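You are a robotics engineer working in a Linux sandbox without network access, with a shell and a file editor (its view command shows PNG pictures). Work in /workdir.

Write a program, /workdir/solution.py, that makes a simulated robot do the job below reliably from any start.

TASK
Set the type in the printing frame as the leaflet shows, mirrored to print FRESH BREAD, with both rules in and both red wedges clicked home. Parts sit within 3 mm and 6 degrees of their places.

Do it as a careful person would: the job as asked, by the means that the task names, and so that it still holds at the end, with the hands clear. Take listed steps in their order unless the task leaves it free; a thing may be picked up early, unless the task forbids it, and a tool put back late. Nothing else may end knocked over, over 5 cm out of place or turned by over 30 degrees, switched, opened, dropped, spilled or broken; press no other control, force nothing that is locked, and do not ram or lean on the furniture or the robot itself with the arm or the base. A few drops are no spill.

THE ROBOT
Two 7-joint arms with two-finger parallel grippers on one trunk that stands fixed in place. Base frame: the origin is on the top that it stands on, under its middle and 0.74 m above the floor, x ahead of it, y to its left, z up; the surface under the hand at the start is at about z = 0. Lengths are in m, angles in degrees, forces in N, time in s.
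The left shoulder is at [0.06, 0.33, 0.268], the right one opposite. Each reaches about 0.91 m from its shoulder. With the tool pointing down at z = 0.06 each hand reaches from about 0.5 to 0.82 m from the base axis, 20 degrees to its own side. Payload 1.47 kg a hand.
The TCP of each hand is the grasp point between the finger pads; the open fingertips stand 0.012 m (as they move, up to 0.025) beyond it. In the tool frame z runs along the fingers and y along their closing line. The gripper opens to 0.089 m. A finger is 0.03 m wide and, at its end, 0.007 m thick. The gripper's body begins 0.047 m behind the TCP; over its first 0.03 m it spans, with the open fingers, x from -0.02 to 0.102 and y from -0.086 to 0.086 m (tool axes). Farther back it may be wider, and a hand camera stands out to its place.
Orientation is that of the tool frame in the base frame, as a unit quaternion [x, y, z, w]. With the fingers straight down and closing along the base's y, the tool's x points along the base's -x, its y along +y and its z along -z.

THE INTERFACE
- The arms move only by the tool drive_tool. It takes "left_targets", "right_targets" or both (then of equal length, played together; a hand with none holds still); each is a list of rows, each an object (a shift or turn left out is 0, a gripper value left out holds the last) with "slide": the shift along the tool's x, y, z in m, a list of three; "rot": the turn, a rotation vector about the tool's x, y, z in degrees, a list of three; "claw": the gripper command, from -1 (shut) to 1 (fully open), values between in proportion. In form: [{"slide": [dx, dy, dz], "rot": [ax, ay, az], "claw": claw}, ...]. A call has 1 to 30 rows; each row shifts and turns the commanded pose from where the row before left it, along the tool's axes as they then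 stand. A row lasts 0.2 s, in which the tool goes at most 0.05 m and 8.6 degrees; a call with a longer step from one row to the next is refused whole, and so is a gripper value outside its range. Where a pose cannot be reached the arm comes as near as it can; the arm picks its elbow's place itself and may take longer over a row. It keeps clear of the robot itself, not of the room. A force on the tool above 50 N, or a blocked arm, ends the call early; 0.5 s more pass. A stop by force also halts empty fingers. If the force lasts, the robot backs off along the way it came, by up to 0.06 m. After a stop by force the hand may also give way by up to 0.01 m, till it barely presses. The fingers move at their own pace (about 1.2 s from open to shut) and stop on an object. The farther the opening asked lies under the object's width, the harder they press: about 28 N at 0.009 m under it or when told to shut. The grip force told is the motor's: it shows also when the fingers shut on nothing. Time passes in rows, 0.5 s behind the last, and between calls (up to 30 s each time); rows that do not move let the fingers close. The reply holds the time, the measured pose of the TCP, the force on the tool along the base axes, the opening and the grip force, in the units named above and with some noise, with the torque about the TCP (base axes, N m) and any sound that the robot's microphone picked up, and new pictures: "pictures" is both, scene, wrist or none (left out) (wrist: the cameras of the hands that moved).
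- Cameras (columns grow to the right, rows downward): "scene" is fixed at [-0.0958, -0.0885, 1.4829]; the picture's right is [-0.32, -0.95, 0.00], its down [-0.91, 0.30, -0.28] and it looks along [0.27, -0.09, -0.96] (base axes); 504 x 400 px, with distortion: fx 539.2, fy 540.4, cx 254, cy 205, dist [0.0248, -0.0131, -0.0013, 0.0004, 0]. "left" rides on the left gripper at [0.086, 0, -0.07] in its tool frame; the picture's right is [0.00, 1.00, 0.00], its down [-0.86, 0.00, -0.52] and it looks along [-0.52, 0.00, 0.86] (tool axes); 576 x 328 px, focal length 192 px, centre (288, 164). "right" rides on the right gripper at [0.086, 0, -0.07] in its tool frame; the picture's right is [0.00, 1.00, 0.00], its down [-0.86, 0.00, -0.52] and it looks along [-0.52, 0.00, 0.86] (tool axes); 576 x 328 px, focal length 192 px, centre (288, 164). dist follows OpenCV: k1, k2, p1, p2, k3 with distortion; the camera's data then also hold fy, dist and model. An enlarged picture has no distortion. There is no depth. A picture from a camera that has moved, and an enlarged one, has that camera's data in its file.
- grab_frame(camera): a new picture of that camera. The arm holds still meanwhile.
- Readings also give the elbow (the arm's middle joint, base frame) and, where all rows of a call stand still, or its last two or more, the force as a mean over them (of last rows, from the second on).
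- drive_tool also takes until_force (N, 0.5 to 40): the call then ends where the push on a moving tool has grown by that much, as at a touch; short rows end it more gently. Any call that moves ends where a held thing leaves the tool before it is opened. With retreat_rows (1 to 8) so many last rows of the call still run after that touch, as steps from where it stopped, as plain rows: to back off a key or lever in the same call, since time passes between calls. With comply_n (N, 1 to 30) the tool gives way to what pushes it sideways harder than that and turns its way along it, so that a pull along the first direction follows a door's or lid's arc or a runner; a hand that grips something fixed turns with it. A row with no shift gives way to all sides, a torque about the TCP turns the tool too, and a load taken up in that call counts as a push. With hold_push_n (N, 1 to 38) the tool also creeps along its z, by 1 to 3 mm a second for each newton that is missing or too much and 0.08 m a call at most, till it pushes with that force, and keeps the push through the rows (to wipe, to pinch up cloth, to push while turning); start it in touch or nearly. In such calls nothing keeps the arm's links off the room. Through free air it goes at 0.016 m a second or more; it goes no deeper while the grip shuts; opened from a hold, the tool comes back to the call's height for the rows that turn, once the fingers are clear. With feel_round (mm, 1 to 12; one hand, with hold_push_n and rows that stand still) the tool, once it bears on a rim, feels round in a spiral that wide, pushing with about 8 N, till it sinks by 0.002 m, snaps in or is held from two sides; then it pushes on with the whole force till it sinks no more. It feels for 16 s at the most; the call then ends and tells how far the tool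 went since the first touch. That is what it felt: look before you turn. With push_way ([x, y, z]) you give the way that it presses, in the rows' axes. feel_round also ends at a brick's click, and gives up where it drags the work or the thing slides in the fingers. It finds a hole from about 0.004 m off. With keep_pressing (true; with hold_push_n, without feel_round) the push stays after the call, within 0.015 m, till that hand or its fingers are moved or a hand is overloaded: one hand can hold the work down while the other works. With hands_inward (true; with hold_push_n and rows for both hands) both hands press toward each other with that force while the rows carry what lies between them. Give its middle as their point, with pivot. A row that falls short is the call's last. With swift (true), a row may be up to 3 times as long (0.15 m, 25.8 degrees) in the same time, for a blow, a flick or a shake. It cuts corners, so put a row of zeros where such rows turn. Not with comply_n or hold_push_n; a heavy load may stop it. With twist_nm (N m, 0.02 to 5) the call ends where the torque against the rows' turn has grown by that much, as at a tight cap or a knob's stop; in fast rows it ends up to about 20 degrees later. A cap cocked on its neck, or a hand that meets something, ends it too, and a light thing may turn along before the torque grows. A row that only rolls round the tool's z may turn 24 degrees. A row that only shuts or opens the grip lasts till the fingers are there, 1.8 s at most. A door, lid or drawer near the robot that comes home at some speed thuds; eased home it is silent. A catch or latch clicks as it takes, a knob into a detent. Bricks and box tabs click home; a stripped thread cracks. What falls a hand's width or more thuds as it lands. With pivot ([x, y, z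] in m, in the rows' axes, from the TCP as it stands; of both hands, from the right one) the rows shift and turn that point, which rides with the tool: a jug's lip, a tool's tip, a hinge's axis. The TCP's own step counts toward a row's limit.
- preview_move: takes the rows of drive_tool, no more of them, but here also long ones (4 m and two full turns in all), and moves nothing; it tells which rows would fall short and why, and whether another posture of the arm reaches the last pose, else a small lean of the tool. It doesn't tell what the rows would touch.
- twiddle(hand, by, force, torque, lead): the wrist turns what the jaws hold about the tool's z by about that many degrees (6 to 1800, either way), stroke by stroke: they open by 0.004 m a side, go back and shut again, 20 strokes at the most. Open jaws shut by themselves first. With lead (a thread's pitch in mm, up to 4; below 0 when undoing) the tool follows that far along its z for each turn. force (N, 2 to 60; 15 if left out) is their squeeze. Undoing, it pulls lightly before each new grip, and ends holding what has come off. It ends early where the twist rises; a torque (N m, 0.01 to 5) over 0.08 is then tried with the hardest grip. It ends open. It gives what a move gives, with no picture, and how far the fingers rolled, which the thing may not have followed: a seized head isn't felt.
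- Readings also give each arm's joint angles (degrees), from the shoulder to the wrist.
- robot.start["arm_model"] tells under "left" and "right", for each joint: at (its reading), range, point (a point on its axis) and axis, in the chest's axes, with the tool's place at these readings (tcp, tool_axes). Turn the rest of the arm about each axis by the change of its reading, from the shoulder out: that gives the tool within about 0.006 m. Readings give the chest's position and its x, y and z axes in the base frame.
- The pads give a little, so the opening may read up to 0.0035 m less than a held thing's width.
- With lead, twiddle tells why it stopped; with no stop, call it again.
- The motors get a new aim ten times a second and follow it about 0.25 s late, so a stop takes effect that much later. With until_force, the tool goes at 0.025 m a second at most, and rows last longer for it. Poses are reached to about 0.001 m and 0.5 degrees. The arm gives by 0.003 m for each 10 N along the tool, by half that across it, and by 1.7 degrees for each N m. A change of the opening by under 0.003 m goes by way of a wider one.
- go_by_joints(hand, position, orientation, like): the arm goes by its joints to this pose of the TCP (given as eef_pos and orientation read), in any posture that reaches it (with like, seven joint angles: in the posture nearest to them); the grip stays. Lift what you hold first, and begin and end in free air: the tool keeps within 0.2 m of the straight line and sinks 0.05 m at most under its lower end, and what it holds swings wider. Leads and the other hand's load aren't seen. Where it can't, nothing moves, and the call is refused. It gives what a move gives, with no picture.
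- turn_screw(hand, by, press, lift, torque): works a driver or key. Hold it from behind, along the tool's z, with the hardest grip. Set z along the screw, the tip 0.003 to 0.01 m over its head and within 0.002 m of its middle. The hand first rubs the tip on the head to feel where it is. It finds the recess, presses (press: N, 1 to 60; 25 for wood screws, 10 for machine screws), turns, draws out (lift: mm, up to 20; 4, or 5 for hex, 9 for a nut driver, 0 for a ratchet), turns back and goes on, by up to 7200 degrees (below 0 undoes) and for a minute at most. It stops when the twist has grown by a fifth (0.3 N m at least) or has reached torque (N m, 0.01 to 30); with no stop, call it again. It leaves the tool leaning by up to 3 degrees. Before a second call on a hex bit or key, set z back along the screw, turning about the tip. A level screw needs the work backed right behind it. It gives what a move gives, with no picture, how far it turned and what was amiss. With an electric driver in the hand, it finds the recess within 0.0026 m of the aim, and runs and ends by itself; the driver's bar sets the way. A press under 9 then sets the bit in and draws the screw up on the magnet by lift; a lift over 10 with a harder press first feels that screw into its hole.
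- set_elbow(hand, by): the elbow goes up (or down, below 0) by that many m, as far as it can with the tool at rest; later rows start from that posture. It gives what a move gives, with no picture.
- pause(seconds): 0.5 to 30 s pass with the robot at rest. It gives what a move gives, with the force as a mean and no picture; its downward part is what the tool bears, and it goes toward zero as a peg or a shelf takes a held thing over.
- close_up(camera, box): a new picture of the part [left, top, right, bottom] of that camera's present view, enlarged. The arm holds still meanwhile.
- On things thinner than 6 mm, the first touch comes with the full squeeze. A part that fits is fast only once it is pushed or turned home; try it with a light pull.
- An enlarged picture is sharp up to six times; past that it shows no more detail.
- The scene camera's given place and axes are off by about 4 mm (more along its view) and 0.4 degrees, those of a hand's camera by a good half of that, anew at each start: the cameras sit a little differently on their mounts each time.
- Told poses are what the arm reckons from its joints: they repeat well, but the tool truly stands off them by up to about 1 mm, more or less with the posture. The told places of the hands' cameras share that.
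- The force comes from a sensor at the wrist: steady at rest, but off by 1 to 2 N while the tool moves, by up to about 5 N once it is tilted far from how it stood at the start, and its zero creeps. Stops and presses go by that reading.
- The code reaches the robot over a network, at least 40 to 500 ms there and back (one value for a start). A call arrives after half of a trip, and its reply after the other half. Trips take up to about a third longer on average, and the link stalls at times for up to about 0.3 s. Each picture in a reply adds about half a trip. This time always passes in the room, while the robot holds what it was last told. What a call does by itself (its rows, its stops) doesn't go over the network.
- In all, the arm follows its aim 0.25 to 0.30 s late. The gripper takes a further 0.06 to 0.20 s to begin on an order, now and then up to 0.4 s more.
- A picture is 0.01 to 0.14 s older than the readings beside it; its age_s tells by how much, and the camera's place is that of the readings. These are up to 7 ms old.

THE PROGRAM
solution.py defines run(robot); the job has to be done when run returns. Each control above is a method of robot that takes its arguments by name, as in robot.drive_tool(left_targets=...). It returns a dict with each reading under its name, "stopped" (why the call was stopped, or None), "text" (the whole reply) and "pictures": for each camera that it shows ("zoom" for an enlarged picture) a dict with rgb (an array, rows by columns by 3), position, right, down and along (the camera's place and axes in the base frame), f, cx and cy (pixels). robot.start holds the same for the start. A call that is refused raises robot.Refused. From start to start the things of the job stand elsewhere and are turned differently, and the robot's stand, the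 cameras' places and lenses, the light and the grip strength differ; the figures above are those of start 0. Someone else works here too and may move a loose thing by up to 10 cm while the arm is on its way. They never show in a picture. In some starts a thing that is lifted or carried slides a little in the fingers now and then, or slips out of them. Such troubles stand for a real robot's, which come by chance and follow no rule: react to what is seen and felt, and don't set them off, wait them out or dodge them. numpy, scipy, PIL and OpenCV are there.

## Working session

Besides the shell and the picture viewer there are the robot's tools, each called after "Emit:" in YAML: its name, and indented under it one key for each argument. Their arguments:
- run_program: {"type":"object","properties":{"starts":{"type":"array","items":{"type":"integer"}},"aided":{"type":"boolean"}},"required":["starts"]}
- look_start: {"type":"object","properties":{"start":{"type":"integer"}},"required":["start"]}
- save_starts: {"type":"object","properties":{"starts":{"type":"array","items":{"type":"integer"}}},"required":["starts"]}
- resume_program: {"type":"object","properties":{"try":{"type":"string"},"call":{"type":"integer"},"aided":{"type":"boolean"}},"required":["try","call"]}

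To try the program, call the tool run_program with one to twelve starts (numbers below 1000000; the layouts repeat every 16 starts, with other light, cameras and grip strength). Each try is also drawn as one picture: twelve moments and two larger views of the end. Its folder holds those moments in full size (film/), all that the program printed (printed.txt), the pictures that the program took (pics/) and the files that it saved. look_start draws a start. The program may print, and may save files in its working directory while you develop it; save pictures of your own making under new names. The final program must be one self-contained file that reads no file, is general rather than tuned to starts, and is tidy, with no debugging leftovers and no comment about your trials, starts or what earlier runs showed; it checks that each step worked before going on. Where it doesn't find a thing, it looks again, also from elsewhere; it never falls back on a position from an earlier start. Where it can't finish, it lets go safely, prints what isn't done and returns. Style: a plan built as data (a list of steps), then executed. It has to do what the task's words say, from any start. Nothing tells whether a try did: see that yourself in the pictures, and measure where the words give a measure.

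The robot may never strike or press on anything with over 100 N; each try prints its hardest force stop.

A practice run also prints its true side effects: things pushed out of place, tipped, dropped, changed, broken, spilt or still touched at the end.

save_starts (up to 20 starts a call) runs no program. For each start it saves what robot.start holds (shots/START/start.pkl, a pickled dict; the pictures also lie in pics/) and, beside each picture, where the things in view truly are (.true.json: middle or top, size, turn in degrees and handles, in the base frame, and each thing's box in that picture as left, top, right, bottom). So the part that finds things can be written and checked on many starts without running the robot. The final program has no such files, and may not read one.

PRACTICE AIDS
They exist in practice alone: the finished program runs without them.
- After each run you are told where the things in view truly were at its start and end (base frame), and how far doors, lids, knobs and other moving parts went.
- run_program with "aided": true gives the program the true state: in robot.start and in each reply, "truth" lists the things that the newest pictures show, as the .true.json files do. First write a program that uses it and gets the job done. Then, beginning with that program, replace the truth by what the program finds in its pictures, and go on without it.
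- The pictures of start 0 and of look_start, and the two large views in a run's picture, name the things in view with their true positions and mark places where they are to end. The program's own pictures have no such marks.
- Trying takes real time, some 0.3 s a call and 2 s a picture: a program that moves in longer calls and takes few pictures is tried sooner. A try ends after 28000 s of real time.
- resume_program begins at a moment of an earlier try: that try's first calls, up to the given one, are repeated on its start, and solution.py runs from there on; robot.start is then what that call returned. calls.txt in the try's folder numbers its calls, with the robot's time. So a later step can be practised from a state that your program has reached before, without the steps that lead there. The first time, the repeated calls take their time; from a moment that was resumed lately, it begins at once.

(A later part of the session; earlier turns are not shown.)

```bash
cd /workdir/dev && cat p3_vision.py
```

```text
# ---------------------------------------------------------------- pictures


class View:
    """A picture with its camera, and the boxes that stand between the camera and the table."""

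    def __init__(self, picture, mount=np.eye(4), screens=()):
        self.rgb = np.asarray(picture['rgb'], np.float32)
        self.told = np.eye(4)
        axes = np.column_stack([picture[name] for name in ('right', 'down', 'along')])
        self.told[:3, :3] = Rotation.from_matrix(axes).as_matrix()
        self.told[:3, 3] = picture['position']
        self.camera = self.told @ mount
        self.f = picture['f']
        self.centre = np.array([picture['cx'], picture['cy']]) - 0.5
        self.screens = list(screens)

    @property
    def eye(self):
        return self.camera[:3, 3]

    def project(self, points, camera=None):
        camera = self.camera if camera is None else camera
        local = (np.asarray(points, float) - camera[:3, 3]) @ camera[:3, :3]
        return self.centre + self.f * local[..., :2] / np.maximum(local[..., 2:], 1e-3)

    def sees(self, points, others=(), margin=0.001):
        points = np.atleast_2d(points)
        pixels = self.project(points)
        inside = ((pixels > 2) & (pixels < np.array(self.rgb.shape[1::-1]) - 3)).all(1)
        return inside & ~hidden(self.eye, points, self.screens + list(others), margin)

    def pixel_size(self, point):
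        return float(np.linalg.norm(point - self.eye)) / self.f

    def sample(self, image, pixels):
        pixels = pixels.astype(np.float32)
        return cv2.remap(image, pixels[..., 0], pixels[..., 1], cv2.INTER_LINEAR,
                         borderMode=cv2.BORDER_REPLICATE)

    def flatten(self, pose, half, step):
        """The colours on the xy plane of a pose (rows along its y), and the points they stand for."""
        xs, ys = (np.arange(-round(h / step), round(h / step) + 1) * step for h in half)
        points = carry(pose, np.stack(np.broadcast_arrays(xs[None], ys[:, None], 0.0), -1))
        blur = max(0.3, 0.4 * step / self.pixel_size(pose[:3, 3]))
        return self.sample(cv2.GaussianBlur(self.rgb, (0, 0), blur), self.project(points)), points


def warmth(rgb):
    return (rgb[..., 0] - rgb[..., 2]) / (rgb[..., 0] + rgb[..., 2] + 30)


def redness(rgb):
    red, green, blue = np.moveaxis(np.log(rgb + 10), -1, 0)
    return red - green - np.maximum(green - blue, 0)


def yellowness(rgb):
    red, green, blue = np.moveaxis(np.log(rgb + 10), -1, 0)
    return green - blue - 2 * np.abs(red - green)


# ---------------------------------------------------------------- fitting outlines


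@dataclass
class Edges:
    """Points on a model's edges. A mix of the colours falls across each, going `outward`."""
    points: np.ndarray
    ways: np.ndarray
    outward: np.ndarray
    mix: np.ndarray

    def __getitem__(self, keep):
        return Edges(self.points[keep], self.ways[keep], self.outward[keep], self.mix[keep])

    def __add__(self, other):
        return Edges(*(np.vstack([a, b]) for a, b in zip(vars(self).values(), vars(other).values())))


def edges_of(points, ways, outward, mix):
    return Edges(points, ways, outward, np.tile(np.array(mix, float), (len(points), 1)))


WOOD_MIX, RED_MIX, GREY_MIX, YELLOW_MIX = (1, 0, -0.5), (0.7, -1.4, 0.7), (0.33, 0.34, 0.33), (0.2, 0.2, -0.3)


@lru_cache(None)
def ink_loops(kind):
    if kind == 'rule':
        return [centred(*STRIPE)]
    return [np.array([pair.split(',') for pair in loop.split()], float) * 1e-4
            for loop in GLYPHS[kind].split('|')]


@lru_cache(None)
def ink_map(kind):
    image = np.zeros((240, 900), np.uint8)
    cv2.fillPoly(image, [np.round((loop / 2e-4 + [450, 120]) * 16).astype(np.int32)
                         for loop in ink_loops(kind)], 1, shift=4)
    return image


def inked(kind, points):
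    columns = np.clip(np.round(points[..., 0] / 2e-4 + 450).astype(int), 0, 899)
    rows = np.clip(np.round(points[..., 1] / 2e-4 + 120).astype(int), 0, 239)
    return ink_map(kind)[rows, columns] > 0


def at_height(eye, points, z):
    """Where the rays from the eye through the points cross the height z."""
    return eye + (points - eye) * ((z - eye[2]) / (points[..., 2:] - eye[2]))


def behind_ink(kind, eye, points):
    """Whether the rays from the eye through these points meet the raised ink."""
    return np.any([inked(kind, at_height(eye, points, SIZES[kind][2] + z)) for z in np.linspace(0, RELIEF, 3)], 0)


def shows_wood(kind, eye, points):
    """Whether the rays from the eye through these points end on the bare top of the body."""
    width, depth, height = SIZES[kind]
    on_top = (np.abs(at_height(eye, points, height)[..., :2]) < [width / 2, depth / 2]).all(-1)
    return on_top & ~behind_ink(kind, eye, points)


def silhouette(tips, eye, mix):
    """The outline of the convex body with these corners, as seen from the eye."""
    middle = tips.mean(0)
    ahead = unit(middle - eye)
    across = unit(np.cross(ahead, [0.3, 0.5, 0.1]))
    flat = (tips - eye) @ np.array([across, np.cross(ahead, across)]).T / ((tips - eye) @ ahead)[:, None]
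    hull = tips[cv2.convexHull(flat.astype(np.float32), returnPoints=False)[:, 0]]
    points, ways = [], []
    for a, b in zip(hull, np.roll(hull, -1, 0)):
        count = min(40, int(np.linalg.norm(np.cross(b - a, ahead)) / 0.0015))
        points += [a + (b - a) * (i + 1) / (count + 1) for i in range(count)]
        ways += [unit(b - a)] * count
    points, ways = np.array(points), np.array(ways)
    outward = unit(np.cross(ways, points - eye))
    outward *= np.sign(((points - middle) * outward).sum(1))[:, None]
    return edges_of(points, ways, outward, mix)


@lru_cache(None)
def body_corners(kind):
    width, depth, height = SIZES[kind]
    if kind == 'wedge':
        section = [(WEDGE_FOOT[0], 0), (width, WEDGE_FOOT[1]), (width, height - BEVEL), (width - 2 * BEVEL, height)]
    else:
        section = [(width, 0), (width, height)]
    return np.array([[sx * w / 2, sy * depth / 2, z] for w, z in section for sx in (-1, 1) for sy in (-1, 1)])


@lru_cache(None)
def ink_outline(kind):
    return along_loops(ink_loops(kind), SIZES[kind][2], 0.003 if kind == 'rule' else 0.0018)


def type_edges(kind, eye):
    """The border of the wood of a letter or rule, as seen from the eye."""
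    points, ways, normals = ink_outline(kind)
    turned_away = ((eye - points) * normals).sum(1) < 0
    ink = edges_of(points + np.outer(turned_away, [0, 0, RELIEF]), ways, -normals, WOOD_MIX)
    body = silhouette(body_corners(kind), eye, WOOD_MIX)
    return (ink[shows_wood(kind, eye, ink.points - 0.0004 * ink.outward)
                & shows_wood(kind, eye, ink.points - 0.001 * ink.outward)]
            + body[~behind_ink(kind, eye, body.points) & ~behind_ink(kind, eye, body.points - 0.0007 * body.outward)])


def wedge_edges(kind, eye):
    return silhouette(body_corners(kind), eye, RED_MIX)


@lru_cache(None)
def frame_outlines():
    width, depth, top = FRAME_SIZE
    pockets = [rectangle(*pocket)[::-1] for pocket in POCKETS.values()]
    return (edges_of(*along_loops(pockets, top, 0.003), GREY_MIX),
            edges_of(*along_loops([centred(width, depth)[::-1]], top - FRAME_BEVEL[1], 0.003), GREY_MIX),
            edges_of(*along_loops([rectangle(*FRAME_MARK)], top, 0.002), YELLOW_MIX))


def frame_edges(_, eye):
    """The rims of the pockets, the outer rim where the table shows beyond it, and the yellow mark."""
    rims, outer, mark = frame_outlines()
    rim_slope, outer_slope = (((eye - e.points) * e.outward).sum(1) / (eye[2] - FRAME_SIZE[2]) for e in (rims, outer))
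    tops, walls = rims[rim_slope < 0.08], rims[rim_slope > 0.2]
    tops.points -= FRAME_BEVEL[0] * tops.outward
    walls.points[:, 2] -= FRAME_BEVEL[1]
    return tops + walls + outer[(outer_slope > 0.1) & (outer_slope < 1.3)] + mark


def visible_edges(view, kind, pose, others=()):
    model = {'wedge': wedge_edges, 'frame': frame_edges}.get(kind, type_edges)
    edges = model(kind, carry(inverse(pose), view.eye))
    return edges[view.sees(carry(pose, edges.points), others, 0.002 if kind == 'frame' else -0.0005)]


def trace(view, edges, pose, reach):
    """Looks across each edge for its step: the pixels found, their normals and the steps' heights."""
    pixels = view.project(carry(pose, edges.points))
    ways = unit(view.project(carry(pose, edges.points + 1e-4 * edges.ways)) - pixels)
    beyond = view.project(carry(pose, edges.points + 1e-4 * edges.outward)) - pixels
    normals = ways[:, ::-1] * [1, -1]
    normals *= np.sign((normals * beyond).sum(1) + 1e-12)[:, None]
    size = view.pixel_size(pose[:3, 3])
    span = max(2.0, reach / size)
    across = np.arange(-np.ceil(span) - 2, np.ceil(span) + 2.1, 0.5)
    lengthwise = np.linspace(-1, 1, 5) * max(1.0, 0.0006 / size)
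    grid = (pixels[:, None, None] + across[:, None, None] * normals[:, None, None]
            + lengthwise[:, None] * ways[:, None, None])
    colours = view.sample(view.rgb, grid.reshape(len(pixels), -1, 2)).reshape(*grid.shape[:3], 3).mean(2)
    profiles = cv2.GaussianBlur((colours * edges.mix[:, None]).sum(2), (7, 1), 1.0)
    falls, across = profiles[:, :-4] - profiles[:, 4:], across[2:-2]
    peaks = (falls[:, 1:-1] >= falls[:, :-2]) & (falls[:, 1:-1] >= falls[:, 2:])
    best = 1 + (peaks * falls[:, 1:-1] * np.exp(-0.5 * (across[1:-1] / span) ** 2)).argmax(1)
    low, top, high = (falls[np.arange(len(best)), best + i] for i in (-1, 0, 1))
    fine = np.clip(0.5 * (high - low) / np.maximum(2 * top - low - high, 1e-6), -1, 1)
    return pixels + (across[best] + 0.5 * fine)[:, None] * normals, normals, top


def fit(view, kind, guess, freedom, reaches=(0.003, 0.002, 0.001, 0.0007), others=(), start=None):
    """Moves a model from its guess until its edges lie on the picture's.

    freedom tells how far the guess may be off: three shifts and three turns along its own axes.
    Returns the pose, and the share of its edges that the picture bears out, in their weaker direction.
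    """
    spread = np.r_[freedom[:3], np.radians(freedom[3:]), 0.0001]
    state = np.r_[np.zeros(6) if start is None else offset_of(inverse(guess) @ start), 0.0]
    support = 0.0
    for reach in reaches:
        pose = guess @ nudge(state)
        edges = visible_edges(view, kind, pose, others)
        if len(edges.points) < 16:
            return pose, 0.0
        found, normals, heights = trace(view, edges, pose, reach)
        size = view.pixel_size(pose[:3, 3])
        trust = np.clip(heights / 8, 0, 1)

        def misses(s):
            pixels = view.project(carry(guess @ nudge(s), edges.points))
            return ((pixels - found) * normals).sum(1) * size + s[6]

        for _ in range(4):
            miss = misses(state)
            slopes = np.column_stack([(misses(state + d) - miss) / 1e-6 for d in np.eye(7) * 1e-6])
            weights = trust / (1 + (miss / max(0.3 * reach, 0.4 * size)) ** 2) / max(0.0003, size) ** 2
            normal = slopes.T @ (slopes * weights[:, None]) + np.diag(spread ** -2)
            state = state - np.linalg.solve(normal, slopes.T @ (weights * miss) + state / spread ** 2)
        borne_out = (np.abs(misses(state)) < max(0.0005, 0.8 * size)) & (heights > 3)
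        level = np.abs(edges.ways[:, 0]) > 0.7
        support = min(float(borne_out[group].mean()) for group in (level, ~level) if group.sum() >= 8)
    return guess @ nudge(state), support


def likeness(view, kind, pose):
    """How well the colours on top of a letter or rule agree with its ink, from -1 to 1."""
    width, depth, height = SIZES[kind]
    rgb, points = view.flatten(pose @ pose_of((0, 0, height)), (width / 2 - 0.001, depth / 2 - 0.001), 0.0005)
    seen = view.sees(points.reshape(-1, 3), margin=-0.0005)
    wood = shows_wood(kind, carry(inverse(pose), view.eye), carry(inverse(pose), points))
    wood = cv2.GaussianBlur(wood.astype(np.float32), (0, 0), 1.0).ravel()[seen]
    if seen.mean() < 0.6 or wood.std() < 0.05:
        return 0.0
    return float(np.nan_to_num(np.corrcoef(wood, (rgb[..., 0] - 0.7 * rgb[..., 2]).ravel()[seen])[0, 1]))


# ---------------------------------------------------------------- finding things

RESTING = (0.01, 0.01, 0.004, 4, 4, 10)


@lru_cache(None)
def templates(step):
    """Small top views of every letter and of a stretch of rule, all the way round."""
    side = int(0.05 / step) | 1
    ticks = (np.arange(4 * side) - (4 * side - 1) / 2) * step / 4
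    plane = np.stack(np.broadcast_arrays(ticks[None], ticks[:, None], 0.0), -1)
    names, masks, shades = [], [], []
    for kind in [*GLYPHS, 'rule']:
        half = np.minimum(np.array(SIZES[kind][:2]) / 2, 0.024)
        for yaw in np.arange(0, 180, step * 2500) if kind == 'rule' else np.arange(0, 360, step * 5000):
            points = carry(pose_of(yaw=-yaw), plane)
            mask, wood = (cv2.resize(layer.astype(np.float32), (side, side), interpolation=cv2.INTER_AREA)
                          for layer in ((np.abs(points[..., :2]) < half).all(-1), ~inked(kind, points)))
            shade = wood - np.average(wood, weights=mask)
            names.append((kind, yaw))
            masks.append(mask.ravel() / mask.sum())
            shades.append((mask * shade).ravel() / np.sqrt(mask.sum() * (mask * shade ** 2).sum()))
    return side, names, np.array(masks).T, np.array(shades).T


def correlate(rgb, wanted, step):
    """How well each template fits at each wanted pixel of a top view."""
    side, _, masks, shades = templates(step)
    padded = np.pad(warmth(rgb), side // 2, mode='edge')
    patches = np.lib.stride_tricks.sliding_window_view(padded, (side, side))[wanted].reshape(-1, side * side)
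    return patches @ shades / np.sqrt(np.maximum(patches ** 2 @ masks - (patches @ masks) ** 2, 0) + 0.03 ** 2)


def match_type(view, spot, reach=0.015):
    """The likeliest letters or rule near a spot, as (score, kind, pose), best first."""
    step = 0.0015
    rgb, points = view.flatten(pose_of((*spot[:2], 0.0235)), (reach + 0.026,) * 2, step)
    wanted = np.linalg.norm(points[..., :2] - spot[:2], axis=-1) < reach
    scores = correlate(rgb, wanted, step)
    best = {}
    for index in np.argsort(-scores.max(0))[:60]:
        kind, yaw = templates(step)[1][index]
        x, y, _ = points[wanted][scores[:, index].argmax()]
        best.setdefault(kind, (float(scores[:, index].max()), kind, pose_of((x, y, 0.002), yaw)))
    return list(best.values())


def read_letter(view, matches):
    """Fits the best matches both ways up; returns the best (likeness, kind, pose, support)."""
    readings = []
    for score, kind, guess in matches[:3]:
        if kind != 'rule' and score > max(0.4, matches[0][0] - 0.15):
            for flip in (0, 180) if kind in 'SH' else (0,):
                pose, support = fit(view, kind, guess @ pose_of(yaw=flip), RESTING)
                readings.append((likeness(view, kind, pose), kind, pose, support))
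    return max(readings, key=lambda reading: reading[0], default=(0.0, None, None, 0.0))


def blobs(mask, points, least, step):
    """The level rectangles round the patches of a mask, as (middle, length, width, yaw), largest first."""
    count, labels, stats, _ = cv2.connectedComponentsWithStats(mask.astype(np.uint8))
    result = []
    for label in 1 + np.argsort(-stats[1:, cv2.CC_STAT_AREA]):
        if stats[label, cv2.CC_STAT_AREA] * step ** 2 >= least:
            middle, (a, b), yaw = cv2.minAreaRect(points[labels == label][:, :2].astype(np.float32) * 1000)
            result.append((np.array(middle) / 1000, max(a, b) / 1000, min(a, b) / 1000, yaw + 90 * (b > a)))
    return result


def top_view(view, middle, half, step, z):
    """The picture laid flat at a height: colours, their places, and which of them are in sight."""
    rgb, points = view.flatten(pose_of((middle[0], middle[1], z)), half, step)
    return rgb, points, view.sees(points.reshape(-1, 3), margin=0.002).reshape(points.shape[:2])


def spots_in(view, middle, half):
    """Places that look like a wedge ('wedge') or like a letter or rule ('type'), the clearest first."""
    step = 0.0025
    rgb, points, seen = top_view(view, middle, np.add(half, 0.03), step, 0.0235)
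    warm = warmth(rgb)
    busy = cv2.blur(np.abs(warm - cv2.blur(warm, (5, 5))), (7, 7)) > 0.01
    wanted = busy & (cv2.erode(seen.astype(np.uint8), np.ones((11, 11), np.uint8), borderValue=0) > 0)
    scores = np.zeros(wanted.shape, np.float32)
    scores[wanted] = correlate(rgb, wanted, step).max(1, initial=0)
    peaks = (scores >= cv2.dilate(scores, np.ones((15, 15), np.uint8))) & (scores > 0.55)
    return ([('wedge', blob[0]) for blob in blobs((redness(rgb) > 0.36) & seen, points, 4e-4, step)]
            + [('type', point[:2]) for point in points[peaks][np.argsort(-scores[peaks])]])


def read_wedge(view, spot):
    """The wedge near a spot, as (pose, support), or None."""
    step = 0.0007
    rgb, points, seen = top_view(view, spot, (0.06, 0.06), step, 0.015)
    patches = [blob for blob in blobs((redness(rgb) > 0.36) & seen, points, 4e-4, step)
               if distance(blob[0], spot) < 0.025 and blob[1] < 0.075]
    if not patches:
        return None
    middle, _, _, yaw = patches[0]
    fits = [fit(view, 'wedge', pose_of((*middle, 0.002), yaw + turn), (0.01, 0.01, 0.003, 2, 2, 30),
                (0.008, 0.005, 0.003, 0.002, 0.001)) for turn in range(0, 180, 30)]
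    return max(fits, key=lambda result: result[1])


def read_rule(view, stretch):
    """Follows a stretch of rule to both its ends; returns (likeness, pose, support)."""
    length, width, height = SIZES['rule']
    step = 0.001
    rgb, points = view.flatten(stretch @ pose_of((0, 0, height + 0.002)), (length + 0.01, 0.025), step)
    seen = view.sees(points.reshape(-1, 3)).reshape(points.shape[:2])
    shade = rgb[..., 0] - 0.7 * rgb[..., 2]
    best = (-np.inf, stretch)
    for yaw in np.arange(-5, 5.1, 1.0):
        turn = cv2.getRotationMatrix2D((shade.shape[1] // 2, shade.shape[0] // 2), yaw, 1)
        image, known = (cv2.warpAffine(a, turn, shade.shape[::-1]) for a in (shade, seen.astype(np.float32)))
        sides = np.roll(image, 4, 0), np.roll(image, -4, 0)
        stripe = np.clip(np.maximum(*sides) * 0.3 + np.minimum(*sides) * 0.7 - image, -10, 25) * known
        sums = cv2.blur(stripe, (int(STRIPE[0] / step), 1), borderType=cv2.BORDER_CONSTANT)
        row, column = np.unravel_index(sums[18:-18].argmax(), sums[18:-18].shape)
        if sums[row + 18, column] > best[0]:
            shift = (np.array([column, row + 18]) - np.array(shade.shape[::-1]) // 2) * step
            best = (sums[row + 18, column], stretch @ pose_of(yaw=yaw) @ pose_of((*shift, 0)))
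    pose, support = fit(view, 'rule', best[1], (0.01, 0.01, 0.004, 2, 3, 5))
    return likeness(view, 'rule', pose), pose, support


def marks_in(view):
    """Yellow patches of about the size of the frame's mark."""
    step = 0.001
    rgb, points, seen = top_view(view, view.eye, (0.4, 0.4), step, FRAME_SIZE[2])
    return [(middle, yaw) for middle, length, width, yaw in blobs((yellowness(rgb) > 0.4) & seen, points, 1.2e-4, step)
            if 0.03 < length < 0.052 and width < 0.018]


def read_frame(view, middle, yaw):
    """The frame that a yellow mark belongs to, as (pose, support)."""
    behind = pose_of((0, -np.mean(FRAME_MARK[2:]), 0))
    fits = [fit(view, 'frame', pose_of((*middle, 0), yaw + turn) @ behind, (0.01, 0.01, 0.003, 0.3, 0.3, 5),
                (0.006, 0.005, 0.003, 0.002, 0.001)) for turn in (-3, 3, 177, 183)]
    return max(fits, key=lambda result: result[1])


def read_leaflet(view, frame):
    """The middle of the leaflet's foot, where pale paper meets the table behind the frame."""
    step, best = 0.002, (-np.inf, None)
    for yaw in np.arange(-12, 12.1, 1.5):
        area = frame @ pose_of((0, 0.26, 0), yaw)
        rgb, points = view.flatten(area, (0.36, 0.12), step)
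        seen = view.sees(points.reshape(-1, 3)).reshape(points.shape[:2])
        pale = np.log(rgb[..., 0] + 10) - 2 * np.maximum(warmth(rgb) - 0.2, 0)
        rise = np.clip(pale[4:] - pale[:-4], -0.25, 0.25) - 0.1
        sums = cv2.blur(rise * (seen[4:] & seen[:-4]), (int(LEAFLET[0] / step), 3), borderType=cv2.BORDER_CONSTANT)
        row, column = np.unravel_index(sums.argmax(), sums.shape)
        if sums[row, column] > best[0]:
            best = (float(sums[row, column]), pose_of((*points[row + 2, column, :2], 0), yaw_of(area)))
    return best
```

```bash
cd /workdir/dev && cat p4_arm.py p5_table.py
```

```text
# ---------------------------------------------------------------- the arms

DOWN = np.diag([-1.0, 1.0, -1.0, 1.0])      # the tool pointing down, closing along y
WIDEST = 0.0888
BEARING, RADIUS, HEIGHT, TWIST = range(4)   # the first entries of a stance; three of lean follow


class Trouble(Exception):
    """Something did not go as it should."""


def gap_between(a, b):
    """How far two poses lie apart, in m and in degrees."""
    step = offset_of(inverse(a) @ b)
    return float(np.linalg.norm(step[:3])), float(np.degrees(np.linalg.norm(step[3:])))


def rows_along(poses, stride, turn=8.0):
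    """The rows of drive_tool that lead straight from each pose to the next."""
    rows = []
    for a, b in zip(poses, poses[1:]):
        length, angle = gap_between(a, b)
        count = int(max(1, np.ceil(length / stride), np.ceil(angle / turn)))
        between = [nudge(offset_of(inverse(a) @ b) * i / count) for i in range(count + 1)]
        steps = [offset_of(inverse(p) @ q) for p, q in zip(between, between[1:])]
        rows += [{'slide': step[:3].tolist(), 'rot': np.degrees(step[3:]).tolist()} for step in steps]
    return rows


class Arm:
    """One arm with its readings, its moves and its camera."""

    def __init__(self, robot, side):
        self.robot, self.side = robot, side
        self.sign = 1 if side == 'left' else -1
        self.shoulder = np.array(robot.start['arm_model'][side]['point'][0][:2])
        self.note(robot.start)
        self.plain = robot.start['pictures'][side]
        self.camera = inverse(self.tool) @ View(self.plain).told
        self.size = np.array(self.plain['rgb'].shape[1::-1])
        self.mount = np.eye(4)      # how the camera sits off its told place
        self.load = None            # the part in the fingers, with its pose in the tool frame

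    def note(self, reply):
        self.reply = reply
        self.tool = pose_of(reply[self.side + '_eef_pos'])
        self.tool[:3, :3] = Rotation.from_quat(reply[self.side + '_orientation']).as_matrix()
        self.opening = reply[self.side + '_grip_width']
        self.roll = self.sign * reply[self.side + '_joint angles'][6]

    def stance(self, tool=None):
        """A tool pose as bearing and radius from the shoulder, height, twist against the bearing, and lean."""
        near = self.roll if tool is None else 0.0
        tool = self.tool if tool is None else tool
        x, y = tool[:2, 3] - self.shoulder
        bearing, yaw = np.degrees(np.arctan2(y, x)), yaw_of(tool)
        lean = offset_of(inverse(pose_of(yaw=yaw) @ DOWN) @ tool)[3:]
        return np.r_[bearing, np.hypot(x, y), tool[2, 3], near + wrap(yaw - bearing - 180 - near), np.degrees(lean)]

    def tool_at(self, stance):
        bearing, radius, height, twist, *lean = stance
        spot = carry(pose_of((*self.shoulder, height), bearing), (radius, 0, 0))
        return pose_of(spot, bearing + 180 + twist) @ DOWN @ nudge(np.r_[0, 0, 0, np.radians(lean)])

    def swing(self, stances, stride=0.04, turn=7.5):
        """The tool poses on the way through some stances, the first left out."""
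        poses = []
        for a, b in zip(stances, stances[1:]):
            change = b - a
            length = np.linalg.norm([np.radians(change[BEARING]) * max(a[RADIUS], b[RADIUS]), *change[1:3]])
            angle = np.linalg.norm([change[BEARING] + change[TWIST], *change[4:]])
            count = int(np.ceil(max(length / stride, angle / turn, abs(change[TWIST]) / (1.5 * turn))))
            poses += [self.tool_at(a + change * (i + 1) / count) for i in range(count)]
        return poses

    def drive(self, rows, **options):
        """Plays rows; tells whether they ran to their end."""
        for first in range(0, len(rows), 30):
            self.note(self.robot.drive_tool(**{self.side + '_targets': rows[first:first + 30]}, **options))
            if self.reply['stopped']:
                return False
        return True

    def follow(self, poses, stride=0.048, **options):
        return self.drive(rows_along([self.tool, *poses], stride), **options)

    def settle(self, tool, slack=(0.001, 0.001, 0.001, 0.6), tries=3):
        """Works off what the joints' play leaves of the way to a pose, along the tool's x, y, z and in turn."""
        limits = np.r_[slack[:3], np.radians([0.6, 0.6, slack[3]])]
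        for _ in range(tries):
            error = offset_of(inverse(self.tool) @ tool)
            if (np.abs(error) <= limits).all():
                break
            self.follow([self.tool @ nudge(np.where(np.abs(error) > 0.6 * limits, 0.7 * error, 0))], 0.004)

    def reaches(self, poses):
        """Whether the arm could go through these poses from where it is."""
        keep = np.unique(np.linspace(0, len(poses) - 1, 30).round().astype(int))
        rows = rows_along([self.tool] + [poses[i] for i in keep], 4.0, 180.0)
        try:
            return 'short' not in self.robot.preview_move(**{self.side + '_targets': rows})['text']
        except self.robot.Refused:
            return False

    def open_to(self, opening):
        self.drive([{'claw': float(np.clip(2 * opening / WIDEST - 1, -1, 1))}])

    def boxes(self, tool, opening):
        """The room that the gripper, its load and the forearm take."""
        wrist = carry(tool, (0, 0, -0.25))
        x, y = self.shoulder - wrist[:2]
        forearm = box(pose_of(wrist, np.degrees(np.arctan2(y, x))), (-0.04, -0.06, -0.045), (0.3, 0.06, 0.05))
        load = [part_box(self.load.kind, tool @ self.load.pose)] if self.load else []
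        return gripper_boxes(tool, opening) + load, forearm

    def outlook(self, screens=()):
        """The camera's present view, for working out where things will show."""
        view = View(self.plain, screens=gripper_boxes(self.tool, self.opening)[:-1] + list(screens))
        view.camera = self.tool @ self.camera @ self.mount
        return view

    def enlarge(self, window, screens=()):
        reply = self.robot.close_up(camera=self.side, box=[int(round(edge)) for edge in window])
        return View(reply['pictures']['zoom'], self.mount, self.outlook(screens).screens)

    def look(self, points, screens=()):
        """An enlarged picture of the part of the camera's view that holds these points."""
        pixels = np.clip(self.outlook().project(points), 0, self.size)
        span = self.size * np.clip((np.ptp(pixels, axis=0) / self.size).max(), 1 / 6, 1)
        low = np.clip((pixels.min(0) + pixels.max(0) - span) / 2, 0, self.size - span)
        return self.enlarge(np.r_[low, low + span], screens)


# ---------------------------------------------------------------- the table


@dataclass(eq=False)
class Part:
    kind: str
    pose: np.ndarray

    @property
    def box(self):
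        return part_box(self.kind, self.pose)


@dataclass(frozen=True)
class Place:
    """Where a part belongs: its pocket, and how far to the right of the frame's middle."""
    kind: str
    pocket: str
    x: float

    def __str__(self):
        return f'the {self.kind} in the {self.pocket.replace("rule", "slot")}'

    def pose(self, frame):
        return frame @ pose_of((self.x, np.mean(POCKETS[self.pocket][2:]), FRAME_FLOOR))


def column(middle, radius, low, high):
    """Boxes that make up a round column."""
    half = np.array([0.95, 0.39]) * radius
    return [box(pose_of((*middle, 0), yaw), (*-half, low), (*half, high)) for yaw in (0, 45, 90, 135)]


def around(spot, reach, height=0.03):
    return corners(box(pose_of((spot[0], spot[1], 0)), (-reach, -reach, 0), (reach, reach, height)))


class Table:
    """What is known of the things on the table."""

    def __init__(self, shoulders):
        self.frame = self.leaflet = None
        self.loose, self.set = [], {}
        self.views = []
        self.stands = column((0, 0), 0.05, 0, 0.06) + [box(np.eye(4), (-0.11, -0.03, 0.06), (0.07, 0.03, 0.11))]
        for shoulder in shoulders:
            self.stands += column(shoulder, 0.065, 0, 0.33)

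    def tall(self):
        return self.stands + ([] if self.leaflet is None else [leaflet_box(self.leaflet)])

    def low(self, but=None):
        parts = [part.box for part in (*self.loose, *self.set.values()) if part is not but]
        return parts + ([] if self.frame is None else [frame_box(self.frame)])

    def note(self, kind, pose):
        """Enters a part that was seen, in place of what was thought to lie there."""
        if any(distance(part.pose, pose) < 0.008 for part in self.set.values()):
            return None
        part = Part(kind, pose)
        self.loose = [other for other in self.loose if clearance([other.box], [part.box]) > -0.004] + [part]
        return part

    def lying(self, kind):
        return [part for part in self.loose if part.kind == kind]

    def known_at(self, spot):
        point = box(pose_of((spot[0], spot[1], 0)), (0, 0, 0), (0, 0, 0.04))
        return clearance([point], [part.box for part in (*self.loose, *self.set.values())]) < 0

    def bare(self, pose, half):
        """Whether the latest picture that shows this patch of the table shows nothing on it."""
        for view in self.views[::-1]:
            if view.sees(carry(pose, np.c_[centred(*(2 * np.array(half))), np.zeros(4)])).all():
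                rgb, points = view.flatten(pose, half, 0.002)
                if view.sees(points.reshape(-1, 3)).all():
                    shade = cv2.GaussianBlur(np.log(rgb + 10), (0, 0), 1.0)
                    steps = max(np.abs(shade[3:] - shade[:-3]).max(), np.abs(shade[:, 3:] - shade[:, :-3]).max())
                    return steps < 0.12
        return False


def calibrate(sightings, frame):
    """How a camera sits on its mount and where the frame stands, from (told camera, frame as seen) pairs."""
    def poses(state):
        return nudge(state[:6]), frame @ nudge(np.r_[state[6:8], 0, 0, 0, state[8]])

    def misses(state):
        mount, pose = poses(state)
        errors = [offset_of(inverse(pose) @ told @ mount @ seen) / [5e-4, 5e-4, 3e-4, 0.004, 0.004, 0.001]
                  for told, seen in sightings]
        return np.concatenate([*errors, state[:3] / 0.0025, state[3:6] / 0.004])

    return poses(least_squares(misses, np.zeros(9), x_scale=1e-3, loss='soft_l1', f_scale=2).x)
```

```bash
cd /workdir/dev && cat p6_job.py
```

```text
# ---------------------------------------------------------------- the job

HIGH = 0.32         # a height of the TCP that clears everything
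HOVER = 0.045       # how far short of a grasp the hand stops to look
CARRY = 0.045       # the height of a carried part's foot
SPARE = 0.011       # how much wider than a part the fingers open
PARK = (55, 0.36, HIGH)

# Where the hands look from: bearing toward their own side, radius and height.
LOOKOUTS = [(-50, 0.38, HIGH), (0, 0.36, HIGH), (50, 0.36, HIGH), (-25, 0.26, HIGH), (25, 0.26, HIGH),
            (-70, 0.28, HIGH), (80, 0.30, HIGH), (-25, 0.48, HIGH), (25, 0.48, HIGH)]


def behind(tool, height):
    """The tool drawn back along the fingers until it stands that much higher."""
    return tool @ pose_of((0, 0, height / tool[2, 2]))


def raised(pose, height):
    return shifted(pose, (0, 0, height))


def levelled(pose):
    """The pose of a part, without a tilt too small to be told from none."""
    return pose if tilt_of(pose) > 3.5 else pose_of(pose[:3, 3], yaw_of(pose))


@dataclass(frozen=True)
class Hold:
    """A way to grip a part: the tool's turn against it, and its lean about the closing line."""
    kind: str
    turn: int
    pitch: int

    @property
    def width(self):
        return SIZES[self.kind][1 if self.turn % 180 == 0 else 0]

    @property
    def tool(self):
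        """The tool's pose in the part's frame. The fingers keep clear of the neighbour on its right."""
        width, _, height = SIZES[self.kind]
        aside = min(0.0, width / 2 - 0.0165) if self.turn % 180 == 0 else 0.0
        tip = height - 0.0078 + 0.006 * abs(np.sin(np.radians(self.pitch)))
        return (pose_of((aside, 0, tip), self.turn) @ DOWN @ pose_of(pitch=self.pitch)
                @ pose_of((0, 0, -fingertip(self.width))))


class Job:
    def __init__(self, robot):
        self.arms = [Arm(robot, side) for side in ('left', 'right')]
        self.table = Table([arm.shoulder for arm in self.arms])

    # ------------------------------------------------------------ getting about

    def room(self, arm, tools, opening, but=None):
        """The least gap that the arm leaves to the things about it, in any of these tool poses."""
        hands, forearms = zip(*(arm.boxes(tool, opening) for tool in tools))
        leaflet = [] if self.table.leaflet is None else [leaflet_box(self.table.leaflet)]
        return min(clearance(sum(hands, []), self.table.tall() + self.table.low(but)), clearance(forearms, leaflet))

    def route(self, arm, tool, beyond=()):
        """Tool poses that lead clear of everything to a pose, from which the arm also reaches those beyond."""
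        start, goal = arm.stance(), arm.stance(tool)
        needed = min(0.015, self.room(arm, [arm.tool, tool], arm.opening) - 0.002)
        ways = [[start, goal]] if self.table.leaflet is not None else []
        level = [max(start[HEIGHT], goal[HEIGHT])] if ways else []
        for height, radius in product(level + [HIGH], (None, 0.36, 0.26)):
            ways.append([start] + [np.r_[end[BEARING], radius or end[RADIUS], height, end[TWIST:]]
                                   for end in (start, goal)] + [goal])
        for stances in ways:
            poses = arm.swing(stances) or [tool]
            if self.room(arm, poses, arm.opening) >= needed and arm.reaches([*poses, *beyond]):
                return poses
        return None

    def travel(self, arm, tool):
        self.make_way(arm)
        poses = self.route(arm, tool)
        if poses is None:
            raise Trouble(f'the {arm.side} hand finds no clear way')
        ran = arm.follow(poses)
        self.check_load(arm)
        if not ran or gap_between(arm.tool, tool)[0] > 0.01:
            raise Trouble(f'the {arm.side} hand was stopped on its way')

    def lookout(self, arm, bearing, radius, height):
        return arm.tool_at([arm.sign * bearing, radius, height, 0, 0, 15, 0])

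    def park(self, arm):
        if distance(arm.tool, self.lookout(arm, *PARK)) > 0.02:
            poses = self.route(arm, self.lookout(arm, *PARK))
            if poses is None or not arm.follow(poses):
                raise Trouble(f'the {arm.side} hand cannot get out of the way')

    def make_way(self, arm):
        """Parks the other arm."""
        self.park(self.arms[arm is self.arms[0]])

    def clear_hands(self):
        for arm in sorted(self.arms, key=lambda arm: -arm.sign * arm.tool[1, 3]):
            self.park(arm)

    # ------------------------------------------------------------ finding things

    def find_frame(self):
        """Finds the frame by its yellow mark, and the leaflet behind it."""
        frames, views = [], []
        for lookout in LOOKOUTS:
            for arm in self.arms:
                self.travel(arm, self.lookout(arm, *lookout))
                views.append(arm.enlarge(np.r_[0, 0, arm.size], self.table.tall()))
                frames += [read_frame(views[-1], *mark) for mark in marks_in(views[-1])]
            pose, support = max(frames, key=lambda reading: reading[1], default=(None, 0.0))
            if support > 0.6:
                self.table.frame = pose_of((*pose[:2, 3], 0), yaw_of(pose))
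                score, foot = max((read_leaflet(view, self.table.frame) for view in views), key=lambda r: r[0])
                if score > 0.05:
                    self.table.leaflet = foot
                    return
        raise Trouble('the frame or the leaflet is nowhere to be seen')

    def calibrate(self, arm):
        """Learns how the hand's camera sits, by looking at the frame from all sides."""
        frame, sightings = self.table.frame, []
        tools = []
        for turn in (0, 90, 180, 270):
            options = []
            for pitch, height in product((0, 20), (0.22, 0.26, 0.32)):
                tool = pose_of(yaw=yaw_of(frame) + turn) @ DOWN @ pose_of(pitch=pitch)
                camera = tool @ arm.camera
                ray = camera[:3, 2] - 0.12 * camera[:3, 1]
                tool[:3, 3] = frame[:3, 3] + ray * (height / ray[2]) - camera[:3, 3]
                if self.room(arm, [tool], arm.opening) > 0.02:
                    options.append((self.strain(arm, tool, arm.opening) + 10 * height, tool))
            tools += [tool for cost, tool in sorted(options, key=lambda option: option[0])[:1] if cost < np.inf]
        for tool in sorted(tools, key=lambda tool: arm.stance(tool)[TWIST]):
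            self.make_way(arm)
            if self.route(arm, tool) is None:
                continue
            self.travel(arm, tool)
            view = arm.look(corners(frame_box(frame)), self.table.tall())
            fits = [fit(view, 'frame', frame @ pose_of((x, 0, 0)), (0.01, 0.01, 0.005, 0.5, 0.5, 2),
                        (0.006, 0.004, 0.002, 0.001, 0.001)) for x in (-0.006, 0, 0.006)]
            pose, support = max(fits, key=lambda result: result[1])
            if support > 0.55:
                sightings.append((view.told, inverse(view.camera) @ pose))
        if not sightings:
            raise Trouble(f'the {arm.side} camera gets no good look at the frame')
        arm.mount, self.table.frame = calibrate(sightings, frame)

    def identify(self, arm, sort, spot):
        """Takes a close look at a spot, and enters the part that lies there."""
        screens = self.table.tall()
        view = arm.look(around(spot, 0.04), screens)
        if sort == 'wedge':
            pose, support = read_wedge(view, spot) or (None, 0.0)
            return self.table.note('wedge', pose) if support > 0.55 else None
        matches = match_type(view, spot)
        like, kind, pose, support = read_letter(view, matches)
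        stretch = next((pose for score, kind, pose in matches[:2] if kind == 'rule' and score > 0.5), None)
        if like < 0.8 and stretch is not None:
            view = arm.look(corners(box(stretch, (-0.16, -0.02, 0), (0.16, 0.02, 0.03))), screens)
            kind, (like, pose, support) = 'rule', read_rule(view, stretch)
        return self.table.note(kind, pose) if like > 0.8 and support > 0.4 else None

    def scan(self, arm, cells, found):
        """Looks over the cells of the table that are in sight, window by window; returns the others."""
        view = arm.outlook(self.table.tall())
        patches = cells[:, None] + np.c_[centred(0.056, 0.056), np.zeros(4)]
        pixels = view.project(patches)
        usable = (view.sees(patches.reshape(-1, 3)).reshape(-1, 4).all(1)
                  & (np.linalg.norm(cells[:, :2] - view.eye[:2], axis=1) < 1.1 * view.eye[2]))
        span = arm.size * np.clip(0.14 / view.eye[2], 1 / 3, 1)
        lows = np.array(list(product(np.linspace(0, 1, 13), repeat=2))) * (arm.size - span)
        within = usable & ((pixels.min(1) > lows[:, None]) & (pixels.max(1) < lows[:, None] + span)).all(2)
        unseen = np.ones(len(cells), bool)
        while not found() and (within & unseen).sum(1).max() >= min(6, 1 + unseen.sum() // 60):
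            best = (within & unseen).sum(1).argmax()
            view = arm.enlarge(np.r_[lows[best], lows[best] + span], self.table.tall())
            self.table.views.append(view)
            low, high = cells[within[best], :2].min(0), cells[within[best], :2].max(0)
            for sort, spot in spots_in(view, (low + high) / 2, (high - low) / 2 + 0.02)[:8]:
                if not self.table.known_at(spot):
                    self.identify(arm, sort, spot)
            unseen &= ~within[best]
        return cells[unseen]

    def search(self, found, near=None):
        """Looks from one place after another until found() holds, first about the spot near."""
        grid = np.array(list(product(np.arange(0, 0.7, 0.025), np.arange(-0.85, 0.86, 0.025), [0.022])))
        reach = np.min([np.linalg.norm(grid[:, :2] - arm.shoulder, axis=1) for arm in self.arms], 0)
        grid = grid[(reach > 0.09) & (reach < 0.62)]
        areas = [grid, grid] if near is None else [grid[np.linalg.norm(grid[:, :2] - near, axis=1) < 0.15], grid]
        for number, cells in enumerate(areas):
            stops = [(arm, self.lookout(arm, bearing + 10 * number, radius, height))
                     for bearing, radius, height in LOOKOUTS for arm in self.arms]
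            if near is not None:
                stops.sort(key=lambda stop: distance(stop[1], near))
            else:
                stops[:6] = sorted(stops[:6], key=lambda stop: -stop[0].tool[1, 3] * stop[0].sign, reverse=True)
            for arm, tool in stops:
                if found():
                    return
                if len(cells) and np.linalg.norm(cells[:, :2] - tool[:2, 3], axis=1).min() < 0.3:
                    self.make_way(arm)
                    if self.route(arm, tool) is not None:
                        self.travel(arm, tool)
                        arm.open_to(WIDEST)
                        cells = self.scan(arm, cells, found)

    def find_parts(self, kinds):
        def missing():
            return [kind for kind in sorted(set(kinds)) if len(self.table.lying(kind)) < kinds.count(kind)]

        self.search(lambda: not missing())
        if missing():
            raise Trouble('not found: ' + ', '.join(missing()))

    # ------------------------------------------------------------ choosing a way

    def strain(self, arm, tool, opening, but=None):
        """How awkward a tool pose is for the arm; infinite where it is out of the question."""
        stance, wrist = arm.stance(tool), distance(carry(tool, (0, 0, -0.25)), arm.shoulder)
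        if abs(stance[TWIST]) > 165 or not 0.175 < wrist < 0.71 or self.room(arm, [tool], opening, but) < -0.0005:
            return np.inf
        tight = 0.02 - clearance(gripper_boxes(tool, opening), self.table.tall())
        return ((stance[TWIST] / 150) ** 2 + np.linalg.norm(stance[4:]) / 8 + 100 * max(0, tight)
                + 40 * max(0, 0.22 - wrist) + 20 * max(0, wrist - 0.62))

    def grasps(self, part, turns, pitches):
        """The ways to grip a part, as (strain, arm, hold, the part's pose as it is taken)."""
        result = []
        for spin in (0, 180) if part.kind in ('rule', 'wedge') else (0,):
            pose = levelled(part.pose) @ pose_of(yaw=spin)
            for arm, turn, pitch in product(self.arms, turns, pitches):
                hold = Hold(part.kind, turn, pitch)
                if hold.width < 0.06:
                    result.append((self.strain(arm, pose @ hold.tool, hold.width + SPARE, part), arm, hold, pose))
        return [grasp for grasp in result if grasp[0] < np.inf]

    def moves(self, part, grasps, goal):
        """The grasps that can also put the part at the goal, the easiest first."""
        options = [(strain + self.strain(arm, goal @ hold.tool, hold.width + 0.006, part), arm, hold, pose)
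                   for strain, arm, hold, pose in grasps]
        return sorted((option for option in options if option[0] < np.inf), key=lambda option: option[0])

    def doable(self, moves, goal):
        """The first of the moves that the arm agrees to, as (arm, hold, the part's pose), or None."""
        for _, arm, hold, pose in moves[:6]:
            self.make_way(arm)
            if all(self.route(arm, behind(tool, HOVER), [tool]) for tool in (pose @ hold.tool, goal @ hold.tool)):
                return arm, hold, pose
        return None

    def resting_places(self, part, goal):
        """Bare spots, the nearest first, with a turn from which the part goes to the goal with ease."""
        spots = sorted(product(np.arange(0.14, 0.5, 0.03), np.arange(-0.54, 0.55, 0.03)),
                       key=lambda spot: distance(spot, part.pose) + distance(spot, goal))
        half = np.array(SIZES[part.kind][:2]) / 2 + 0.015
        for spot in spots:
            for yaw in range(0, 360, 45):
                rest = Part(part.kind, pose_of((*spot, 0), yaw))
                if (clearance([rest.box], self.table.tall() + self.table.low(part)) > 0.025
                        and self.table.bare(rest.pose, half)):
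                    onward = self.moves(rest, self.grasps(rest, (0, 180), (0,)), goal)
                    if onward and onward[0][0] < 2.5:
                        yield rest.pose

    # ------------------------------------------------------------ handling

    def check_load(self, arm):
        if arm.load and arm.opening < min(SIZES[arm.load.kind][:2]) - 0.006:
            kind, arm.load = arm.load.kind, None
            raise Trouble(f'the {kind} slipped out of the fingers', arm.tool[:2, 3])

    def pick(self, arm, part, hold, pose):
        """Looks at the part once more from close by, grips it and lifts it."""
        arm.open_to(hold.width + SPARE)
        self.travel(arm, behind(pose @ hold.tool, HOVER))
        self.table.loose.remove(part)
        if part.kind == 'rule':
            view = arm.look(corners(part.box))
            like, seen, support = read_rule(view, pose)
            part = self.table.note('rule', seen) if like > 0.7 and support > 0.4 else None
        else:
            part = self.identify(arm, 'wedge' if part.kind == 'wedge' else 'type', pose[:2, 3])
        if part is None or part.kind != hold.kind:
            raise Trouble(f'the {hold.kind} is no longer where it was', pose[:2, 3])
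        seen = levelled(part.pose)
        if part.kind in ('rule', 'wedge') and gap_between(seen, pose)[1] > 90:
            seen = seen @ pose_of(yaw=180)
        tool = seen @ hold.tool
        if gap_between(seen, pose)[1] > 20 or self.strain(arm, tool, hold.width + SPARE, part) == np.inf:
            raise Trouble(f'the {hold.kind} lies otherwise than it did')
        arm.follow([behind(tool, HOVER - 0.01), behind(tool, 0.018)], 0.01)
        arm.settle(behind(tool, 0.018))
        arm.follow([tool], 0.003, until_force=6)
        if gap_between(arm.tool, tool)[0] < 0.003:
            arm.open_to(0)
            if abs(arm.opening - hold.width + 0.001) < 0.003:
                self.table.loose.remove(part)
                arm.load = Part(part.kind, inverse(hold.tool))
                arm.follow([behind(tool, max(CARRY - seen[2, 3], 0.03))], 0.012)
                return self.check_load(arm)
            arm.open_to(hold.width + SPARE)
        arm.follow([behind(tool, HOVER)], 0.012)
        raise Trouble(f'the fingers missed the {hold.kind}')

    def let_go(self, arm, spare):
        """Opens the fingers a little and draws them back; returns the part where it is thought to be."""
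        part = Part(arm.load.kind, arm.tool @ arm.load.pose)
        arm.load = None
        arm.open_to(arm.opening + 0.001 + spare)
        arm.follow([raised(arm.tool, 0.015)], 0.005)
        arm.follow([raised(arm.tool, HOVER - 0.015)], 0.015)
        return part

    def put_down(self, arm, rest):
        tool = rest @ inverse(arm.load.pose)
        self.travel(arm, raised(tool, CARRY))
        arm.follow([raised(tool, 0.016)], 0.01)
        arm.follow([raised(tool, -0.004)], 0.002, until_force=4)
        self.check_load(arm)
        part = self.let_go(arm, SPARE)
        self.table.note(part.kind, part.pose)

    def sight_frame(self, arm, place):
        """The frame as the hand's camera sees it about a place."""
        frame, load = self.table.frame, arm.load and [part_box(arm.load.kind, arm.tool @ arm.load.pose)]
        reach = max(0.07, SIZES[place.kind][0] / 2 + 0.03)
        area = box(frame, (max(place.x - reach, -0.11), -0.095, 0.019), (min(place.x + reach, 0.11), 0.095, 0.019))
        view = arm.look(corners(area), self.table.tall())
        others = [part.box for part in (*self.table.loose, *self.table.set.values())] + (load or [])
        pose, support = fit(view, 'frame', frame, (0.0015, 0.0015, 0.0007, 0.15, 0.15, 0.3),
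                            (0.003, 0.002, 0.001, 0.001), others)
        return pose

    def sight_load(self, arm):
        """Sees how the part sits in the fingers."""
        kind, guess = arm.load.kind, arm.tool @ arm.load.pose
        view = arm.look(corners((arm.load.box[0], arm.load.box[1] + 0.005)) @ arm.tool[:3, :3].T + arm.tool[:3, 3])
        pose, support = fit(view, kind, guess, (0.004, 0.001, 0.002, 0.7, 3, 0.7))
        if support < 0.45:
            raise Trouble(f'the {kind} does not sit in the fingers as it should')
        arm.load.pose = inverse(arm.tool) @ pose

    def insert(self, arm, place):
        """Lowers the held part into its pocket, and closes a letter up to its neighbour."""
        is_letter = place.kind in GLYPHS
        self.travel(arm, raised(place.pose(self.table.frame), CARRY - FRAME_FLOOR) @ inverse(arm.load.pose))
        for _ in range(3):
            self.sight_load(arm)
            seat = place.pose(self.sight_frame(arm, place))
            entry = seat @ pose_of((-0.0035 * is_letter, 0, 0)) @ inverse(arm.load.pose)
            arm.follow([raised(entry, 0.028)], 0.005)
            arm.settle(raised(entry, 0.028))
            arm.follow([raised(entry, 0.014)], 0.004, until_force=6)
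            arm.settle(raised(entry, 0.013), (0.001 if is_letter else 0.0004, 0.0004, 0.001, 0.25 if place.kind == 'rule' else 0.8), 8)
            arm.follow([raised(arm.tool, entry[2, 3] - arm.tool[2, 3] + 0.0005)], 0.0012, until_force=4)
            self.check_load(arm)
            if arm.tool[2, 3] - entry[2, 3] > 0.007:
                arm.drive([{}] * 3, hold_push_n=8, feel_round=2.5, push_way=(-arm.tool[2, :3]).tolist())
            if arm.tool[2, 3] - entry[2, 3] < 0.007:
                break
            arm.follow([raised(arm.tool, 0.024)], 0.008)
        else:
            raise Trouble(f'{place} does not go in')
        if is_letter:
            way = carry(inverse(seat), (arm.tool @ arm.load.pose)[:3, 3])[0]
            arm.follow([shifted(arm.tool, seat[:3, 0] * (0.0008 - way))], 0.001, until_force=4)
        if place.kind == 'wedge':
            arm.follow([raised(arm.tool, -0.016)], 0.001, until_force=30)
        return self.let_go(arm, 0.006)

    def misfit(self, arm, place, guess):
        """Looks at a part in the frame; returns its pose and what is wrong with it, if anything."""
        frame = self.sight_frame(arm, place)
        others = [part.box for other, part in self.table.set.items() if other != place]
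        view = arm.look(corners((part_box(place.kind, guess)[0], part_box(place.kind, guess)[1] + 0.006)))
        pose, support = fit(view, place.kind, guess, (0.003, 0.002, 0.003, 3, 3, 3), others=others + [frame_box(frame)])
        off, turn = gap_between(place.pose(frame), pose)
        wrong = 'is not to be seen' if support < 0.4 else 'sits badly' if off > 0.002 or turn > 4 else None
        return pose, wrong

    def set_part(self, place):
        """Brings a part to its place, by way of a resting place where no one grip will do."""
        near, trouble = None, None
        for _ in range(8):
            try:
                self.search(lambda: self.table.lying(place.kind), near)
                if self.bring(place):
                    return
            except Trouble as error:
                trouble, near = error.args[0], (error.args[1:] or [None])[0]
                print(f'{place}: {trouble}')
                self.unload()
        raise Trouble(trouble or f'no way to bring {place}')

    def bring(self, place):
        """Moves a part of the right kind one leg on; tells whether it now sits in its place."""
        goal = place.pose(self.table.frame)
        parts = self.table.lying(place.kind)
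        if not parts:
            raise Trouble(f'no {place.kind} is to be seen')
        options = [(part, self.moves(part, self.grasps(part, (0, 180), (0, -12, 12)), goal)) for part in parts]
        for part, moves in sorted(options, key=lambda option: option[1][0][0] if option[1] else np.inf):
            move = self.doable(moves, goal)
            if move:
                arm = move[0]
                self.pick(arm, part, *move[1:])
                self.table.set[place] = part = self.insert(arm, place)
                part.pose, wrong = self.misfit(arm, place, part.pose)
                if wrong:
                    self.table.loose.append(self.table.set.pop(place))
                    raise Trouble(f'it {wrong}', part.pose[:2, 3])
                return True
        for part in parts:
            grasps = self.grasps(part, (0, 90, 180, 270), (0, -12, 12, -24, 24))
            for rest in islice(self.resting_places(part, goal), 40 if grasps else 0):
                move = self.doable(self.moves(part, grasps, rest), rest)
                if move:
                    self.pick(move[0], part, *move[1:])
                    self.put_down(move[0], rest)
                    return False
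        raise Trouble(f'the {place.kind} is out of reach')

    def unload(self):
        """Puts down whatever a hand still holds, on the nearest bare spot."""
        for arm in self.arms:
            if arm.load:
                part = Part(arm.load.kind, arm.tool @ arm.load.pose)
                for rest in islice(self.resting_places(part, part.pose), 40):
                    tool = rest @ inverse(arm.load.pose)
                    if self.strain(arm, tool, arm.opening) < np.inf:
                        self.put_down(arm, rest)
                        break
```

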